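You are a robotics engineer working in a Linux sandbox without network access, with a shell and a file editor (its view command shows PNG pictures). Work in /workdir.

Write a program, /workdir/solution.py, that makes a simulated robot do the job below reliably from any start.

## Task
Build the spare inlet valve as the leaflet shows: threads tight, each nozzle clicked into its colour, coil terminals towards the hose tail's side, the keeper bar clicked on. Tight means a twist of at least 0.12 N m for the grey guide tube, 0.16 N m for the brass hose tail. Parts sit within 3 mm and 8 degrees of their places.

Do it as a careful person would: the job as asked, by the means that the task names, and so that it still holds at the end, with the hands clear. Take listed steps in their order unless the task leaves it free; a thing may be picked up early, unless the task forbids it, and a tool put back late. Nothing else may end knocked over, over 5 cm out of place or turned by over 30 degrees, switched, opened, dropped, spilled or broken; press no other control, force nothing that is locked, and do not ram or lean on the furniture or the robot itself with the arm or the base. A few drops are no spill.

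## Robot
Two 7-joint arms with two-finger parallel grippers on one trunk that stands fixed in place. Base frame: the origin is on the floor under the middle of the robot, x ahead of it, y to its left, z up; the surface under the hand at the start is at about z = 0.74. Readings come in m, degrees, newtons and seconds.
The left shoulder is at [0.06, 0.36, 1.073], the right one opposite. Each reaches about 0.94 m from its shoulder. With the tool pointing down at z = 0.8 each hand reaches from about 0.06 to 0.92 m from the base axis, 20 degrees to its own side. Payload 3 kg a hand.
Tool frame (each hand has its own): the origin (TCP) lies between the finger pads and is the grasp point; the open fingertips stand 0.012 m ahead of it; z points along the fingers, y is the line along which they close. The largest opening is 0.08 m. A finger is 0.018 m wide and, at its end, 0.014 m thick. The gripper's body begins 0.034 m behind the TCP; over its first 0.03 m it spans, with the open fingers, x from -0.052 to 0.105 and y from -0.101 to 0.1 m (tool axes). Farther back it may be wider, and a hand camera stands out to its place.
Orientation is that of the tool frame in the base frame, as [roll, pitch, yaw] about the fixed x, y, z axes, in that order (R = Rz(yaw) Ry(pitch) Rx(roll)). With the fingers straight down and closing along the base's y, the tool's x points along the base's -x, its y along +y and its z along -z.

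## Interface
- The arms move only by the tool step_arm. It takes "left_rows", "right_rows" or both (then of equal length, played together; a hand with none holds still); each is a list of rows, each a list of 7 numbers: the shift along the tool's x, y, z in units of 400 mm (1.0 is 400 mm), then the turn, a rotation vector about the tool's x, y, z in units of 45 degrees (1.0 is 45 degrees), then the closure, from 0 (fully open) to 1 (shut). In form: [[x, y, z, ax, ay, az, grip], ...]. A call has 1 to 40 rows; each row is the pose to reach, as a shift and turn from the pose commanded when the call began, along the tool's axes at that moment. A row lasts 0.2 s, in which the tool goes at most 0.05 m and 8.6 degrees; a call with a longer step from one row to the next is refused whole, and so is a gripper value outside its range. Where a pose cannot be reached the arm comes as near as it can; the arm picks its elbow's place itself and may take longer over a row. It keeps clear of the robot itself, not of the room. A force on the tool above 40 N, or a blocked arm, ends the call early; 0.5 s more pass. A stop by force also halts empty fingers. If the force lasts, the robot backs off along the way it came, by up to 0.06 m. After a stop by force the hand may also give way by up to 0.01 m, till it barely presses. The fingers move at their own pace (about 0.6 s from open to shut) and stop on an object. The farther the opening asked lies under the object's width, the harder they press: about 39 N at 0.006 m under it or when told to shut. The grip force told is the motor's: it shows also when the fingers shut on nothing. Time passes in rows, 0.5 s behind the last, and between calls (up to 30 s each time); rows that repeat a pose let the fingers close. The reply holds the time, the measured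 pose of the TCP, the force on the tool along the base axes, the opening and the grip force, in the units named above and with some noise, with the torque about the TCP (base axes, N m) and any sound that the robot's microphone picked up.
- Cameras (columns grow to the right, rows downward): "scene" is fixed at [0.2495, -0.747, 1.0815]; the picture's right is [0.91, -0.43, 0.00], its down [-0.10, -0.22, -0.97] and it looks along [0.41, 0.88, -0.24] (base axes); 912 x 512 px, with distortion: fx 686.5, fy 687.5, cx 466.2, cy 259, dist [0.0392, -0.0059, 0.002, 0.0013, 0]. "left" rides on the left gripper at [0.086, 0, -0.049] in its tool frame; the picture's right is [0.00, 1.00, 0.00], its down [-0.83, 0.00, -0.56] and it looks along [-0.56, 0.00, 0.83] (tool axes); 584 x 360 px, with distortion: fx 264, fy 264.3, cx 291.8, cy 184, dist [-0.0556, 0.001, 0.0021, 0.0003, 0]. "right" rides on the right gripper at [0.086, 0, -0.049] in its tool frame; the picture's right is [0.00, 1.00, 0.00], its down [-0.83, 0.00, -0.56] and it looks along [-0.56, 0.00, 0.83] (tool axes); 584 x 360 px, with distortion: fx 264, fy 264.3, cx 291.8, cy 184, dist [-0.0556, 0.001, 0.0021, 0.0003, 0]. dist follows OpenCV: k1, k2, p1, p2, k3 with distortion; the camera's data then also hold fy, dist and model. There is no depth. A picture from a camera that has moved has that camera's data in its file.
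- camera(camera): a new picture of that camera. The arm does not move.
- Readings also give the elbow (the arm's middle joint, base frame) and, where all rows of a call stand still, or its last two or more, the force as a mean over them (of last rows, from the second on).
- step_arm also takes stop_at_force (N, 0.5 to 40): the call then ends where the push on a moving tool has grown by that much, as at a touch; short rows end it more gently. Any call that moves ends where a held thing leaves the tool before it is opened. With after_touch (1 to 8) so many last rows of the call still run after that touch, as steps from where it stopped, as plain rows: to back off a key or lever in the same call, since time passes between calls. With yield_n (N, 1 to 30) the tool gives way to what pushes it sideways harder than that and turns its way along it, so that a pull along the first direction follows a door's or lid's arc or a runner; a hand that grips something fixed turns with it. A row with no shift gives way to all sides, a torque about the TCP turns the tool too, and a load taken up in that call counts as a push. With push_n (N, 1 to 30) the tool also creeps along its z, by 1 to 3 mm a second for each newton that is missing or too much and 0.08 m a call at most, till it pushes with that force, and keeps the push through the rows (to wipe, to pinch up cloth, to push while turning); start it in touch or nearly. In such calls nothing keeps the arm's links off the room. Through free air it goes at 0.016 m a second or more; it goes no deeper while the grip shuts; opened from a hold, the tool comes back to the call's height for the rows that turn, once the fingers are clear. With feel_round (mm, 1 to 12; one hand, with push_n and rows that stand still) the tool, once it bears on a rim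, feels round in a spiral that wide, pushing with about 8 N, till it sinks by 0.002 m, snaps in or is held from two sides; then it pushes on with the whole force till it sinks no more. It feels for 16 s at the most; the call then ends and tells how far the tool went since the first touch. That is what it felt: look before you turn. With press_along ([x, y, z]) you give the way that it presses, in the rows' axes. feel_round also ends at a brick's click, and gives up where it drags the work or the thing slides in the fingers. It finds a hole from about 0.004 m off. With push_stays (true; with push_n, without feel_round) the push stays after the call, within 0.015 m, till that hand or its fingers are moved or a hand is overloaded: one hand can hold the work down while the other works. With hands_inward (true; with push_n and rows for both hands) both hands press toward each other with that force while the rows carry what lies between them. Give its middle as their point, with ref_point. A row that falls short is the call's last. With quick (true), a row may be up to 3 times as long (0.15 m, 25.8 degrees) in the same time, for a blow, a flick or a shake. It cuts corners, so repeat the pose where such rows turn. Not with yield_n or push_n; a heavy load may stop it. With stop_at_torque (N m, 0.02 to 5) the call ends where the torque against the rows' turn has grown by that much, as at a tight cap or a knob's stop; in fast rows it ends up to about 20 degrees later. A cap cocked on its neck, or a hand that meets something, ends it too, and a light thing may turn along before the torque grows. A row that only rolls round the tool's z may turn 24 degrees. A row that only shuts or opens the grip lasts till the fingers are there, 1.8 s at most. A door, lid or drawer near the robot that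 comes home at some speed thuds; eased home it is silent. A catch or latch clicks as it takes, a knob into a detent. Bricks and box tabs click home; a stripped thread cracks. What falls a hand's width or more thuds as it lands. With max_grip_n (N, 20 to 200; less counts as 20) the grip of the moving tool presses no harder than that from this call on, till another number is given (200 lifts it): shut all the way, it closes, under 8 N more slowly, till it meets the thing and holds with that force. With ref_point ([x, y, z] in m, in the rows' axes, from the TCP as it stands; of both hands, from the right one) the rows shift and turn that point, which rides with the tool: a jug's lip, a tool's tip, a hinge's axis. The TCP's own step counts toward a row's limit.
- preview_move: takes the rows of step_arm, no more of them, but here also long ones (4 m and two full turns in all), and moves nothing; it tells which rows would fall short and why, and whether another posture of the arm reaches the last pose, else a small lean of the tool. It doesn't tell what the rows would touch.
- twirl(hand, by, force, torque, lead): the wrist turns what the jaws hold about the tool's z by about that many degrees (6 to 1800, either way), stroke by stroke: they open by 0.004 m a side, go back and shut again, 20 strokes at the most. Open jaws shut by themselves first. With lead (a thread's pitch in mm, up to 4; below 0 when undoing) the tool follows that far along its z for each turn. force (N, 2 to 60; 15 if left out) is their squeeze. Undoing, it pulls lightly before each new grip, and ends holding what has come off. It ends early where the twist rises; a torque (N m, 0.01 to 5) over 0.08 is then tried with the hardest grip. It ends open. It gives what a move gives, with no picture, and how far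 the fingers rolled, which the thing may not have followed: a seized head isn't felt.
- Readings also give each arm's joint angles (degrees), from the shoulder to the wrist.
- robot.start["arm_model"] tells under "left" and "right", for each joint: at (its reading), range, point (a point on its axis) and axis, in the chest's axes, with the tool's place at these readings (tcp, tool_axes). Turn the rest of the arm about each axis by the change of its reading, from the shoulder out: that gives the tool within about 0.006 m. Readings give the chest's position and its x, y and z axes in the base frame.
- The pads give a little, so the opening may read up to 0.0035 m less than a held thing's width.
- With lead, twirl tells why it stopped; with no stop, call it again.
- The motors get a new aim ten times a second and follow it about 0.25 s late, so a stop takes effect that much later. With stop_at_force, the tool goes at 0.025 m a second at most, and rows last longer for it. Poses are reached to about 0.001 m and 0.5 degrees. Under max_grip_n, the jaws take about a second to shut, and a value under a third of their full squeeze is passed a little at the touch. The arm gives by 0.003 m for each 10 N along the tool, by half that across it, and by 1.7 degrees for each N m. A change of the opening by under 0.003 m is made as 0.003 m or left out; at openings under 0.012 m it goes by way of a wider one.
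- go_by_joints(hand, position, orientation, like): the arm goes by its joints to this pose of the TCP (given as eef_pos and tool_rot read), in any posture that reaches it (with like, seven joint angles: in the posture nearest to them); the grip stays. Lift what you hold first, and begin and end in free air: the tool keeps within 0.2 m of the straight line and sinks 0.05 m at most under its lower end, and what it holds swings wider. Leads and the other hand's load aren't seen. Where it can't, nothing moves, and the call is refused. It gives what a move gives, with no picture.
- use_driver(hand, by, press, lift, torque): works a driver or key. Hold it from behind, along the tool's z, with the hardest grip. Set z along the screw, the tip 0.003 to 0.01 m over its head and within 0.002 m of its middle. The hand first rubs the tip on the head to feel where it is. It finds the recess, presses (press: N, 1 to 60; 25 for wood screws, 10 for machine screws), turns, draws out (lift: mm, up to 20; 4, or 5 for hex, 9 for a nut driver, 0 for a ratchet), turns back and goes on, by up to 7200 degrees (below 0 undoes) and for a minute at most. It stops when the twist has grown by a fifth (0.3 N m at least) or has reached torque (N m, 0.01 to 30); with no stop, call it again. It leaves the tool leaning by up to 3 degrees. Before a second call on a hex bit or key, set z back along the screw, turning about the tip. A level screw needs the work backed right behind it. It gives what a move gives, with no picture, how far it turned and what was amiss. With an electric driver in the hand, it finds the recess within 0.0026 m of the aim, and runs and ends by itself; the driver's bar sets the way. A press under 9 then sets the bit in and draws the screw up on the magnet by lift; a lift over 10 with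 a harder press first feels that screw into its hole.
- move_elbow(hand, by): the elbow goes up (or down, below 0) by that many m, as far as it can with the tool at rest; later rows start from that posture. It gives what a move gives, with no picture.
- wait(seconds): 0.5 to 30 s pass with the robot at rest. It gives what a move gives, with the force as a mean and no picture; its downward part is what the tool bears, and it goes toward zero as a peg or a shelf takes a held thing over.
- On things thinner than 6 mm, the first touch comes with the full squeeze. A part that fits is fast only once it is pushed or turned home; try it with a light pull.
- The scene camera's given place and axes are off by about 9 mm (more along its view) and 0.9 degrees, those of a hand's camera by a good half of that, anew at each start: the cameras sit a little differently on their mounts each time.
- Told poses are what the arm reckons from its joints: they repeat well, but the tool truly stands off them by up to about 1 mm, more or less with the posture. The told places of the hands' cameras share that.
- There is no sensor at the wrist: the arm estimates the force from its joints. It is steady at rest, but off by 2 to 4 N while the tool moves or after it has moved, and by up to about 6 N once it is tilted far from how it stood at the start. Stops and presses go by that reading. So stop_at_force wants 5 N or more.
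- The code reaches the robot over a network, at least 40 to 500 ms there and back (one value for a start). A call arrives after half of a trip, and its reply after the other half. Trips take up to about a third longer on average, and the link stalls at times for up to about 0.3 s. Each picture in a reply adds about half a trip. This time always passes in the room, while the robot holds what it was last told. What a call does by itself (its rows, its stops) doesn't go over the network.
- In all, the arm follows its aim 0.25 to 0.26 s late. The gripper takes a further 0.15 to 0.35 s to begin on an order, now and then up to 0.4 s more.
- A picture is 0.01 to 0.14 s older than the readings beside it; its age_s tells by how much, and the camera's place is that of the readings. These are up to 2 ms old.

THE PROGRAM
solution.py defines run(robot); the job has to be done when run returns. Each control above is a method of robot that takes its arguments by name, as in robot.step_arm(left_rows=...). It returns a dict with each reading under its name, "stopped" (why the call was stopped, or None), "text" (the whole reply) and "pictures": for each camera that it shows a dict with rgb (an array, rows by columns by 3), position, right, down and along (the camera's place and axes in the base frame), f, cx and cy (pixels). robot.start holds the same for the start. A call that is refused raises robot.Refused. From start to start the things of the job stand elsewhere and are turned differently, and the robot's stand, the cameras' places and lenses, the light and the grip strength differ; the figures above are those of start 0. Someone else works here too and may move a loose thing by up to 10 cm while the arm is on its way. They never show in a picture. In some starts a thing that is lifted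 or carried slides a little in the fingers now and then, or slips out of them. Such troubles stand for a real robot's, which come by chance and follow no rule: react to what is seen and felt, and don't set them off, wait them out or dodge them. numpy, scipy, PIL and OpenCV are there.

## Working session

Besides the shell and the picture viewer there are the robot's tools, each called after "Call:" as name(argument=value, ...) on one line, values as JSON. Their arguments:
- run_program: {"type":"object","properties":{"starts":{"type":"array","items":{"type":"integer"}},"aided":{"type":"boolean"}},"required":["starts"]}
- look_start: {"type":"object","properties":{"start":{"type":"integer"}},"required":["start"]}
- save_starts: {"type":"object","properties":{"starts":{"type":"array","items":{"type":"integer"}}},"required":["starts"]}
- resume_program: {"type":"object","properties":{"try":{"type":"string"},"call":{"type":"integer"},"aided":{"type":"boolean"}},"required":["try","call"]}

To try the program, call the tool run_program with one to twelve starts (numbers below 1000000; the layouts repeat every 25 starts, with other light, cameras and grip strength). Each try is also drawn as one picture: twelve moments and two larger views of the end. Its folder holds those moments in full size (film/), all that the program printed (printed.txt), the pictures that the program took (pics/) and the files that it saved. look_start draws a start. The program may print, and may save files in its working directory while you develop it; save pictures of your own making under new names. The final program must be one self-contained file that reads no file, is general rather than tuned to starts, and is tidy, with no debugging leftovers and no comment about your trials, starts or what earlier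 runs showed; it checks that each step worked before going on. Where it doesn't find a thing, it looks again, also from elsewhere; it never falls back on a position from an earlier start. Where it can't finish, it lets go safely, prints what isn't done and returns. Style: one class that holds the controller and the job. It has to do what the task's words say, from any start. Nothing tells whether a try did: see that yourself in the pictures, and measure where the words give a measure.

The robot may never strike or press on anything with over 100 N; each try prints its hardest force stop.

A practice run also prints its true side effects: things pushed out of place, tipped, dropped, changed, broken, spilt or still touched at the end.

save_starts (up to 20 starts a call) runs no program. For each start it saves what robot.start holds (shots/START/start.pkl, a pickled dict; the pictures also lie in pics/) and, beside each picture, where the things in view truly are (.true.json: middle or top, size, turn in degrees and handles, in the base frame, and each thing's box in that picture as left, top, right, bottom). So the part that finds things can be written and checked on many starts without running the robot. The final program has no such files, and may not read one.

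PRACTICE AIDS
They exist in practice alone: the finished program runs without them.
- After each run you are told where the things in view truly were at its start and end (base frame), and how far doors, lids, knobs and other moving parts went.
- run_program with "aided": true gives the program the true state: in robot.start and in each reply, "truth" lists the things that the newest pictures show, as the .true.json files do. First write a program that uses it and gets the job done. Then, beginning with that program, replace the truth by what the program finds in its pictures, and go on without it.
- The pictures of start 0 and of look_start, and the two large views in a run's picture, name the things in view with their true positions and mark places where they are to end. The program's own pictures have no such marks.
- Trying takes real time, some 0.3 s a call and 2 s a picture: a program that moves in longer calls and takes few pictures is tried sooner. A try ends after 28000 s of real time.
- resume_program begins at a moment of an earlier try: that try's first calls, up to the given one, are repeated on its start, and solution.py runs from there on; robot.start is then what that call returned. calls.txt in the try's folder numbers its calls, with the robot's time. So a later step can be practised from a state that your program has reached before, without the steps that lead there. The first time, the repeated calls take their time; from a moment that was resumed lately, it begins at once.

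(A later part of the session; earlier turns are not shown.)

Call:
run_program(starts=[100,101,102,103,104,105,106,107,108,109])

```text
start 100: the program ran to its end; ended at 1440 s after 570 calls; force stops 0; side effects: none; picture: runs/032_start100/film.png
truly, at the start (base frame, m): diaphragm plunger middle [0.752, 0.242, 0.764], turned -166.0 degrees; blue solenoid coil middle [0.616, -0.089, 0.766], turned -57.0 degrees; diaphragm plunger middle [0.549, -0.042, 0.764], turned -128.0 degrees; blue solenoid coil middle [0.718, -0.173, 0.766], turned -147.0 degrees; diaphragm plunger middle [0.546, 0.156, 0.764], turned 65.0 degrees; blue solenoid coil middle [0.697, -0.078, 0.766], turned 119.0 degrees; diaphragm plunger middle [0.686, 0.223, 0.764], turned -28.0 degrees; blue solenoid coil middle [0.626, -0.166, 0.766], turned -147.0 degrees; orange inlet strainer middle [0.551, 0.108, 0.765], turned 102.0 degrees; grey guide tube middle [0.588, 0.295, 0.779], turned -90.0 degrees; red flow nozzle middle [0.518, -0.157, 0.747], turned 83.0 degrees; grey guide tube middle [0.648, 0.295, 0.779], turned -90.0 degrees; yellow flow nozzle middle [0.758, -0.276, 0.747], turned -159.0 degrees; grey guide tube middle [0.708, 0.295, 0.779], turned -90.0 degrees; green flow nozzle middle [0.827, -0.212, 0.747], turned -19.0 degrees; grey guide tube middle [0.831, 0.36, 0.753], turned 0.0 degrees
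truly, at the end (base frame, m): blue solenoid coil middle [0.714, 0.035, 0.805], turned -90.0 degrees; blue solenoid coil middle [0.715, -0.018, 0.805], turned -91.0 degrees; blue solenoid coil middle [0.715, 0.086, 0.805], turned -91.0 degrees; blue solenoid coil middle [0.715, 0.138, 0.805], turned -91.0 degrees; grey guide tube middle [0.708, 0.034, 0.803], turned -134.0 degrees; red flow nozzle middle [0.668, 0.138, 0.786], turned 149.0 degrees; grey guide tube middle [0.708, 0.086, 0.803], turned -106.0 degrees; yellow flow nozzle middle [0.668, 0.086, 0.787], turned 0.0 degrees; grey guide tube middle [0.708, 0.138, 0.803], turned -151.0 degrees; green flow nozzle middle [0.668, 0.034, 0.786], turned -2.0 degrees; grey guide tube middle [0.708, -0.018, 0.803], turned -41.0 degrees; blue flow nozzle middle [0.668, -0.018, 0.786], turned 30.0 degrees; brass hose tail middle [0.76, 0.06, 0.794], turned -165.0 degrees; black keeper bar middle [0.708, 0.06, 0.825], turned -90.0 degrees
The valve is built.

start 101: the program ran to its end; ended at 1694 s after 698 calls; force stops 0; side effects: none; picture: runs/032_start101/film.png
truly, at the start (base frame, m): diaphragm plunger middle [0.567, -0.053, 0.747], turned 78.0 degrees; blue solenoid coil middle [0.593, -0.284, 0.766], turned 71.0 degrees; diaphragm plunger middle [0.681, 0.03, 0.764], turned -139.0 degrees; blue solenoid coil middle [0.718, -0.176, 0.766], turned -2.0 degrees; diaphragm plunger middle [0.859, 0.14, 0.764], turned -146.0 degrees; blue solenoid coil middle [0.859, -0.284, 0.766], turned -64.0 degrees; diaphragm plunger middle [0.559, 0.081, 0.747], turned -48.0 degrees; blue solenoid coil middle [0.775, -0.177, 0.766], turned 176.0 degrees; orange inlet strainer middle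 [0.628, 0.081, 0.765], turned 121.0 degrees; grey guide tube middle [0.575, 0.263, 0.757], turned -76.0 degrees; red flow nozzle middle [0.733, -0.399, 0.747], turned -123.0 degrees; grey guide tube middle [0.698, 0.195, 0.779], turned -90.0 degrees; yellow flow nozzle middle [0.583, -0.334, 0.747], turned 5.0 degrees; grey guide tube middle [0.785, 0.213, 0.764], turned 30.0 degrees; green flow nozzle middle [0.888, -0.309, 0.747], turned -77.0 degrees; grey guide tube middle [0.845, 0.28, 0.758], turned -112.0 degrees
truly, at the end (base frame, m): blue solenoid coil middle [0.765, -0.013, 0.805], turned -91.0 degrees; blue solenoid coil middle [0.765, -0.065, 0.805], turned -90.0 degrees; blue solenoid coil middle [0.765, 0.038, 0.805], turned -92.0 degrees; blue solenoid coil middle [0.765, -0.117, 0.805], turned -90.0 degrees; grey guide tube middle [0.758, -0.118, 0.803], turned 180.0 degrees; red flow nozzle middle [0.718, 0.039, 0.787], turned 25.0 degrees; grey guide tube middle [0.758, 0.038, 0.803], turned -150.0 degrees; yellow flow nozzle middle [0.718, -0.013, 0.787], turned -16.0 degrees; grey guide tube middle [0.758, -0.066, 0.803], turned 12.0 degrees; green flow nozzle middle [0.718, -0.065, 0.787], turned -105.0 degrees; grey guide tube middle [0.758, -0.014, 0.803], turned 4.0 degrees; blue flow nozzle middle [0.718, -0.117, 0.786], turned 30.0 degrees; brass hose tail middle [0.81, -0.04, 0.794], turned -53.0 degrees; black keeper bar middle [0.758, -0.04, 0.825], turned -90.0 degrees
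Mishap: the right hand missed the guide tube.
The valve is built.

start 102: the program ran to its end; ended at 1590 s after 605 calls; force stops 0; side effects: none; picture: runs/032_start102/film.png
truly, at the start (base frame, m): diaphragm plunger middle [0.789, -0.084, 0.747], turned 134.0 degrees; blue solenoid coil middle [0.505, -0.223, 0.766], turned -55.0 degrees; diaphragm plunger middle [0.494, 0.13, 0.764], turned 148.0 degrees; blue solenoid coil middle [0.602, -0.232, 0.766], turned 6.0 degrees; diaphragm plunger middle [0.507, -0.113, 0.764], turned -85.0 degrees; blue solenoid coil middle [0.686, -0.187, 0.766], turned -123.0 degrees; diaphragm plunger middle [0.683, 0.257, 0.764], turned 70.0 degrees; blue solenoid coil middle [0.462, -0.052, 0.754], turned 92.0 degrees; orange inlet strainer middle [0.498, 0.017, 0.765], turned -114.0 degrees; grey guide tube middle [0.763, 0.08, 0.757], turned 50.0 degrees; red flow nozzle middle [0.775, -0.302, 0.747], turned -6.0 degrees; grey guide tube middle [0.598, 0.195, 0.779], turned -90.0 degrees; yellow flow nozzle middle [0.634, -0.366, 0.747], turned -62.0 degrees; grey guide tube middle [0.658, 0.195, 0.779], turned -90.0 degrees; green flow nozzle middle [0.678, -0.348, 0.758], turned 87.0 degrees; grey guide tube middle [0.806, 0.231, 0.753], turned 100.0 degrees
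truly, at the end (base frame, m): blue solenoid coil middle [0.664, -0.066, 0.805], turned -91.0 degrees; blue solenoid coil middle [0.665, -0.118, 0.805], turned -90.0 degrees; grey guide tube middle [0.658, -0.118, 0.803], turned 40.0 degrees; red flow nozzle middle [0.618, 0.038, 0.787], turned -43.0 degrees; grey guide tube middle [0.658, 0.038, 0.803], turned -149.0 degrees; grey guide tube middle [0.658, -0.014, 0.803], turned -104.0 degrees; green flow nozzle middle [0.618, -0.066, 0.786], turned -16.0 degrees; grey guide tube middle [0.658, -0.066, 0.803], turned -1.0 degrees; blue flow nozzle middle [0.618, -0.118, 0.787], turned 145.0 degrees; brass hose tail middle [0.71, -0.04, 0.794], turned -75.0 degrees; black keeper bar middle [0.658, -0.04, 0.825], turned -90.0 degrees
The valve is built.

start 103: the program ran to its end; ended at 1571 s after 653 calls; force stops 0; side effects: none; picture: runs/032_start103/film.png
truly, at the start (base frame, m): diaphragm plunger middle [0.534, 0.297, 0.764], turned 56.0 degrees; blue solenoid coil middle [0.515, -0.094, 0.766], turned 48.0 degrees; diaphragm plunger middle [0.598, 0.27, 0.764], turned -90.0 degrees; blue solenoid coil middle [0.677, -0.038, 0.766], turned 106.0 degrees; diaphragm plunger middle [0.796, 0.174, 0.747], turned 41.0 degrees; blue solenoid coil middle [0.47, -0.024, 0.758], turned 95.0 degrees; diaphragm plunger middle [0.725, 0.333, 0.764], turned -113.0 degrees; blue solenoid coil middle [0.764, -0.141, 0.766], turned -73.0 degrees; orange inlet strainer middle [0.566, 0.254, 0.765], turned 179.0 degrees; grey guide tube middle [0.503, 0.392, 0.758], turned 87.0 degrees; red flow nozzle middle [0.626, -0.186, 0.758], turned 167.0 degrees; grey guide tube middle [0.629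, 0.429, 0.758], turned 99.0 degrees; yellow flow nozzle middle [0.711, -0.187, 0.758], turned -146.0 degrees; grey guide tube middle [0.658, 0.345, 0.779], turned -90.0 degrees; green flow nozzle middle [0.673, -0.216, 0.747], turned 124.0 degrees; grey guide tube middle [0.753, 0.371, 0.758], turned -98.0 degrees
truly, at the end (base frame, m): blue solenoid coil middle [0.664, 0.188, 0.805], turned -91.0 degrees; blue solenoid coil middle [0.665, 0.033, 0.805], turned -90.0 degrees; blue solenoid coil middle [0.664, 0.085, 0.805], turned -89.0 degrees; blue solenoid coil middle [0.665, 0.137, 0.805], turned -91.0 degrees; grey guide tube middle [0.658, 0.084, 0.803], turned -70.0 degrees; red flow nozzle middle [0.618, 0.188, 0.786], turned 14.0 degrees; grey guide tube middle [0.658, 0.136, 0.803], turned 101.0 degrees; yellow flow nozzle middle [0.618, 0.136, 0.786], turned 15.0 degrees; grey guide tube middle [0.658, 0.188, 0.803], turned -90.0 degrees; green flow nozzle middle [0.618, 0.084, 0.786], turned -15.0 degrees; grey guide tube middle [0.658, 0.032, 0.803], turned -134.0 degrees; blue flow nozzle middle [0.618, 0.032, 0.786], turned 16.0 degrees; brass hose tail middle [0.71, 0.11, 0.794], turned -39.0 degrees; black keeper bar middle [0.658, 0.11, 0.825], turned -90.0 degrees; inlet valve body middle [0.667, 0.11, 0.769], turned -90.0 degrees; inlet valve work board middle [0.628, 0.11, 0.751], turned -90.0 degrees
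Mishap: the plunger is not where it was.
Mishap: the guide tube slipped in the left hand.
The valve is built.

start 104: the program ran to its end; ended at 1465 s after 597 calls; force stops 0; side effects: none; picture: runs/032_start104/film.png
truly, at the start (base frame, m): diaphragm plunger middle [0.654, 0.126, 0.764], turned -143.0 degrees; blue solenoid coil middle [0.522, -0.204, 0.766], turned -110.0 degrees; diaphragm plunger middle [0.722, 0.131, 0.764], turned 44.0 degrees; blue solenoid coil middle [0.621, -0.275, 0.766], turned 90.0 degrees; diaphragm plunger middle [0.457, 0.012, 0.747], turned -117.0 degrees; blue solenoid coil middle [0.762, -0.265, 0.766], turned -6.0 degrees; diaphragm plunger middle [0.76, 0.034, 0.764], turned 47.0 degrees; blue solenoid coil middle [0.738, -0.191, 0.766], turned 64.0 degrees; orange inlet strainer middle [0.501, 0.099, 0.765], turned -32.0 degrees; grey guide tube middle [0.538, 0.195, 0.779], turned -90.0 degrees; red flow nozzle middle [0.741, -0.379, 0.747], turned -107.0 degrees; grey guide tube middle [0.598, 0.195, 0.779], turned -90.0 degrees; yellow flow nozzle middle [0.716, -0.31, 0.758], turned -128.0 degrees; grey guide tube middle [0.614, 0.242, 0.764], turned 4.0 degrees; green flow nozzle middle [0.581, -0.37, 0.747], turned 144.0 degrees; grey guide tube middle [0.749, 0.326, 0.753], turned 155.0 degrees
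truly, at the end (base frame, m): blue solenoid coil middle [0.665, -0.067, 0.805], turned -92.0 degrees; blue solenoid coil middle [0.666, 0.038, 0.805], turned -90.0 degrees; blue solenoid coil middle [0.665, -0.118, 0.805], turned -89.0 degrees; blue solenoid coil middle [0.665, -0.014, 0.805], turned -89.0 degrees; grey guide tube middle [0.658, -0.014, 0.803], turned -105.0 degrees; red flow nozzle middle [0.618, 0.038, 0.786], turned -14.0 degrees; grey guide tube middle [0.658, 0.038, 0.803], turned -150.0 degrees; yellow flow nozzle middle [0.618, -0.014, 0.786], turned -5.0 degrees; grey guide tube middle [0.658, -0.066, 0.803], turned 13.0 degrees; green flow nozzle middle [0.618, -0.066, 0.786], turned -17.0 degrees; grey guide tube middle [0.658, -0.118, 0.803], turned 5.0 degrees; blue flow nozzle middle [0.618, -0.118, 0.786], turned 28.0 degrees; brass hose tail middle [0.71, -0.041, 0.794], turned 173.0 degrees; black keeper bar middle [0.658, -0.04, 0.825], turned -90.0 degrees
The valve is built.

start 105: the program ran to its end; ended at 1534 s after 620 calls; force stops 0; side effects: none; picture: runs/032_start105/film.png
truly, at the start (base frame, m): diaphragm plunger middle [0.691, 0.179, 0.764], turned -64.0 degrees; blue solenoid coil middle [0.682, -0.129, 0.766], turned 111.0 degrees; diaphragm plunger middle [0.745, 0.193, 0.764], turned -40.0 degrees; blue solenoid coil middle [0.6, -0.222, 0.766], turned -163.0 degrees; diaphragm plunger middle [0.604, 0.071, 0.764], turned 23.0 degrees; blue solenoid coil middle [0.76, -0.155, 0.766], turned -90.0 degrees; diaphragm plunger middle [0.644, 0.241, 0.764], turned 93.0 degrees; blue solenoid coil middle [0.748, -0.209, 0.766], turned -112.0 degrees; orange inlet strainer middle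 [0.826, 0.225, 0.765], turned 8.0 degrees; grey guide tube middle [0.864, 0.046, 0.758], turned -63.0 degrees; red flow nozzle middle [0.613, -0.287, 0.758], turned 164.0 degrees; grey guide tube middle [0.694, 0.283, 0.764], turned 120.0 degrees; yellow flow nozzle middle [0.683, -0.319, 0.747], turned -143.0 degrees; grey guide tube middle [0.758, 0.245, 0.779], turned -90.0 degrees; green flow nozzle middle [0.792, -0.293, 0.758], turned 138.0 degrees; grey guide tube middle [0.927, 0.246, 0.753], turned 5.0 degrees
truly, at the end (base frame, m): blue solenoid coil middle [0.765, 0.036, 0.805], turned -89.0 degrees; blue solenoid coil middle [0.765, 0.088, 0.805], turned -88.0 degrees; blue solenoid coil middle [0.765, -0.068, 0.805], turned -92.0 degrees; blue solenoid coil middle [0.765, -0.016, 0.805], turned -91.0 degrees; grey guide tube middle [0.758, -0.016, 0.803], turned 14.0 degrees; red flow nozzle middle [0.718, 0.088, 0.786], turned -10.0 degrees; grey guide tube middle [0.758, 0.036, 0.803], turned 49.0 degrees; yellow flow nozzle middle [0.718, 0.036, 0.786], turned 1.0 degrees; grey guide tube middle [0.758, 0.088, 0.803], turned -75.0 degrees; green flow nozzle middle [0.718, -0.016, 0.787], turned 20.0 degrees; grey guide tube middle [0.758, -0.068, 0.803], turned 11.0 degrees; blue flow nozzle middle [0.718, -0.068, 0.786], turned 2.0 degrees; brass hose tail middle [0.81, 0.01, 0.794], turned -166.0 degrees; black keeper bar middle [0.758, 0.01, 0.825], turned -90.0 degrees
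The valve is built.

start 106: the program ran to its end; ended at 1409 s after 589 calls; force stops 0; side effects: none; picture: runs/032_start106/film.png
truly, at the start (base frame, m): diaphragm plunger middle [0.546, 0.309, 0.764], turned 174.0 degrees; blue solenoid coil middle [0.546, -0.094, 0.766], turned 149.0 degrees; diaphragm plunger middle [0.711, 0.236, 0.764], turned 47.0 degrees; blue solenoid coil middle [0.661, -0.079, 0.766], turned 118.0 degrees; diaphragm plunger middle [0.643, 0.284, 0.764], turned -139.0 degrees; blue solenoid coil middle [0.753, -0.138, 0.766], turned -45.0 degrees; diaphragm plunger middle [0.546, 0.199, 0.764], turned -111.0 degrees; blue solenoid coil middle [0.828, -0.037, 0.76], turned -164.0 degrees; orange inlet strainer middle [0.589, 0.284, 0.765], turned -56.0 degrees; grey guide tube middle [0.544, 0.149, 0.757], turned 120.0 degrees; red flow nozzle middle [0.736, -0.293, 0.747], turned -122.0 degrees; grey guide tube middle [0.685, 0.355, 0.764], turned -92.0 degrees; yellow flow nozzle middle [0.573, -0.246, 0.758], turned 88.0 degrees; grey guide tube middle [0.708, 0.295, 0.779], turned -90.0 degrees; green flow nozzle middle [0.608, -0.237, 0.758], turned 32.0 degrees; grey guide tube middle [0.868, 0.312, 0.753], turned -98.0 degrees
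truly, at the end (base frame, m): blue solenoid coil middle [0.714, -0.017, 0.805], turned -90.0 degrees; blue solenoid coil middle [0.714, 0.087, 0.805], turned -88.0 degrees; blue solenoid coil middle [0.715, 0.035, 0.805], turned -91.0 degrees; grey guide tube middle [0.708, -0.018, 0.803], turned -29.0 degrees; red flow nozzle middle [0.668, 0.138, 0.787], turned -14.0 degrees; grey guide tube middle [0.708, 0.086, 0.803], turned 13.0 degrees; grey guide tube middle [0.708, 0.034, 0.803], turned 47.0 degrees; blue flow nozzle middle [0.668, -0.018, 0.787], turned -4.0 degrees; brass hose tail middle [0.76, 0.06, 0.794], turned -164.0 degrees; black keeper bar middle [0.708, 0.06, 0.825], turned -90.0 degrees
The valve is built.

start 107: the program ran to its end; ended at 1590 s after 665 calls; force stops 0; side effects: none; picture: runs/032_start107/film.png
truly, at the start (base frame, m): diaphragm plunger middle [0.648, 0.242, 0.764], turned -52.0 degrees; blue solenoid coil middle [0.557, -0.08, 0.766], turned -172.0 degrees; diaphragm plunger middle [0.754, 0.279, 0.764], turned 71.0 degrees; blue solenoid coil middle [0.65, -0.105, 0.766], turned -90.0 degrees; diaphragm plunger middle [0.708, 0.22, 0.764], turned -90.0 degrees; blue solenoid coil middle [0.525, 0.065, 0.758], turned 85.0 degrees; diaphragm plunger middle [0.841, 0.029, 0.747], turned -132.0 degrees; blue solenoid coil middle [0.787, -0.178, 0.766], turned -165.0 degrees; orange inlet strainer middle [0.807, 0.259, 0.765], turned 97.0 degrees; grey guide tube middle [0.547, 0.275, 0.758], turned 40.0 degrees; red flow nozzle middle [0.641, -0.264, 0.747], turned -47.0 degrees; grey guide tube middle [0.648, 0.295, 0.779], turned -90.0 degrees; yellow flow nozzle middle [0.568, -0.227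, 0.758], turned -126.0 degrees; grey guide tube middle [0.692, 0.382, 0.757], turned 61.0 degrees; green flow nozzle middle [0.591, -0.274, 0.747], turned -139.0 degrees; grey guide tube middle [0.796, 0.437, 0.753], turned 98.0 degrees
truly, at the end (base frame, m): blue solenoid coil middle [0.714, 0.034, 0.805], turned -89.0 degrees; blue solenoid coil middle [0.714, 0.138, 0.805], turned -89.0 degrees; blue solenoid coil middle [0.714, -0.018, 0.805], turned -90.0 degrees; blue solenoid coil middle [0.715, 0.085, 0.805], turned -90.0 degrees; grey guide tube middle [0.708, 0.086, 0.803], turned 18.0 degrees; red flow nozzle middle [0.668, 0.138, 0.787], turned 29.0 degrees; grey guide tube middle [0.708, 0.138, 0.803], turned -150.0 degrees; yellow flow nozzle middle [0.668, 0.086, 0.786], turned -29.0 degrees; grey guide tube middle [0.708, 0.034, 0.803], turned -49.0 degrees; green flow nozzle middle [0.668, 0.034, 0.787], turned 137.0 degrees; grey guide tube middle [0.708, -0.018, 0.803], turned 17.0 degrees; blue flow nozzle middle [0.668, -0.018, 0.787], turned 58.0 degrees; brass hose tail middle [0.76, 0.06, 0.794], turned -7.0 degrees; black keeper bar middle [0.708, 0.06, 0.825], turned -90.0 degrees
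Mishap: the coil slipped in the left hand.
The valve is built.

start 108: the program ran to its end; ended at 1499 s after 639 calls; force stops 0; side effects: none; picture: runs/032_start108/film.png
truly, at the start (base frame, m): diaphragm plunger middle [0.468, 0.03, 0.747], turned -102.0 degrees; blue solenoid coil middle [0.467, -0.145, 0.754], turned 95.0 degrees; diaphragm plunger middle [0.761, 0.122, 0.764], turned 173.0 degrees; blue solenoid coil middle [0.6, -0.055, 0.766], turned -90.0 degrees; diaphragm plunger middle [0.758, 0.183, 0.764], turned 71.0 degrees; blue solenoid coil middle [0.762, -0.057, 0.766], turned -18.0 degrees; diaphragm plunger middle [0.517, 0.228, 0.764], turned 115.0 degrees; blue solenoid coil middle [0.757, 0.016, 0.766], turned 174.0 degrees; orange inlet strainer middle [0.645, 0.296, 0.765], turned 8.0 degrees; grey guide tube middle [0.5, 0.36, 0.764], turned 89.0 degrees; red flow nozzle middle [0.537, -0.22, 0.747], turned -80.0 degrees; grey guide tube middle [0.598, 0.345, 0.779], turned -90.0 degrees; yellow flow nozzle middle [0.558, -0.181, 0.758], turned 160.0 degrees; grey guide tube middle [0.628, 0.408, 0.758], turned -90.0 degrees; green flow nozzle middle [0.614, -0.23, 0.747], turned -167.0 degrees; grey guide tube middle [0.756, 0.442, 0.753], turned 124.0 degrees
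truly, at the end (base frame, m): blue solenoid coil middle [0.665, 0.032, 0.805], turned -89.0 degrees; blue solenoid coil middle [0.666, 0.188, 0.805], turned -88.0 degrees; blue solenoid coil middle [0.665, 0.136, 0.805], turned -89.0 degrees; blue solenoid coil middle [0.665, 0.084, 0.805], turned -92.0 degrees; grey guide tube middle [0.658, 0.136, 0.803], turned 45.0 degrees; red flow nozzle middle [0.618, 0.188, 0.786], turned -17.0 degrees; grey guide tube middle [0.658, 0.188, 0.803], turned -90.0 degrees; yellow flow nozzle middle [0.618, 0.136, 0.787], turned 14.0 degrees; grey guide tube middle [0.658, 0.084, 0.803], turned 16.0 degrees; green flow nozzle middle [0.618, 0.084, 0.786], turned -1.0 degrees; grey guide tube middle [0.658, 0.032, 0.803], turned 50.0 degrees; blue flow nozzle middle [0.618, 0.032, 0.786], turned 13.0 degrees; brass hose tail middle [0.71, 0.11, 0.794], turned -172.0 degrees; black keeper bar middle [0.658, 0.11, 0.825], turned -91.0 degrees; inlet valve body middle [0.667, 0.11, 0.769], turned -90.0 degrees; inlet valve work board middle [0.628, 0.11, 0.751], turned -90.0 degrees
The valve is built.

start 109: the program ran to its end; ended at 1606 s after 616 calls; force stops 0; side effects: none; picture: runs/032_start109/film.png
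truly, at the start (base frame, m): diaphragm plunger middle [0.688, 0.301, 0.747], turned 125.0 degrees; blue solenoid coil middle [0.529, -0.167, 0.761], turned -15.0 degrees; diaphragm plunger middle [0.81, 0.147, 0.764], turned -70.0 degrees; blue solenoid coil middle [0.605, -0.225, 0.766], turned 20.0 degrees; diaphragm plunger middle [0.811, -0.081, 0.764], turned 91.0 degrees; blue solenoid coil middle [0.71, -0.205, 0.766], turned -90.0 degrees; diaphragm plunger middle [0.553, 0.039, 0.764], turned -124.0 degrees; blue solenoid coil middle [0.805, -0.232, 0.766], turned -71.0 degrees; orange inlet strainer middle [0.606, 0.153, 0.765], turned -168.0 degrees; grey guide tube middle [0.541, 0.161, 0.757], turned -136.0 degrees; red flow nozzle middle [0.608, -0.349, 0.758], turned 175.0 degrees; grey guide tube middle [0.648, 0.195, 0.779], turned -90.0 degrees; yellow flow nozzle middle [0.53, -0.334, 0.747], turned -129.0 degrees; grey guide tube middle [0.708, 0.195, 0.779], turned -90.0 degrees; green flow nozzle middle [0.552, -0.374, 0.747], turned -118.0 degrees; grey guide tube middle [0.794, 0.3, 0.753], turned 21.0 degrees
truly, at the end (base frame, m): blue solenoid coil middle [0.715, -0.117, 0.805], turned -89.0 degrees; blue solenoid coil middle [0.715, -0.013, 0.805], turned -86.0 degrees; blue solenoid coil middle [0.715, -0.065, 0.805], turned -92.0 degrees; grey guide tube middle [0.708, -0.118, 0.803], turned 19.0 degrees; red flow nozzle middle [0.668, 0.038, 0.787], turned -31.0 degrees; grey guide tube middle [0.708, 0.038, 0.803], turned -90.0 degrees; grey guide tube middle [0.708, -0.014, 0.803], turned -105.0 degrees; green flow nozzle middle [0.669, -0.066, 0.787], turned 0.0 degrees; grey guide tube middle [0.708, -0.066, 0.803],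 turned -38.0 degrees; blue flow nozzle middle [0.668, -0.118, 0.787], turned -3.0 degrees; brass hose tail middle [0.76, -0.04, 0.794], turned -101.0 degrees; black keeper bar middle [0.708, -0.04, 0.825], turned -90.0 degrees
Mishap: the strainer is not where it was.
The valve is built.
```

```bash
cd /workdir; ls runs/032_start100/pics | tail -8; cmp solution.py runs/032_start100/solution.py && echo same
cat > tmp/last.py <<'E'
import sys,glob,cv2,numpy as np
ims=[]
for r in sys.argv[2:]:
    f=sorted([p for p in glob.glob(f'/workdir/runs/{r}/pics/*.png') if 'scene' not in p],key=lambda p:int(p.split('/')[-1].split('_')[0]))
    for k in map(int,sys.argv[1].split(',')):
        im=cv2.imread(f[k])[40:330,90:500]; im=np.clip(im*(200/np.percentile(im,97)),0,255).astype(np.uint8)
        cv2.putText(im,r[-3:],(3,14),0,.5,(0,255,255),1); ims.append(im)
while len(ims)%4: ims.append(ims[0]*0)
cv2.imwrite('/workdir/tmp/a.png',np.vstack([np.hstack(ims[i:i+4]) for i in range(0,len(ims),4)]))
E
python tmp/last.py -3,-2 $(for s in 100 101 102 103 104 105 106 107 108 109; do echo 032_start$s; done)
```

```text
601_right.json
601_right.png
618_right.json
618_right.png
620_right.json
620_right.png
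622_right.json
622_right.png
same
```

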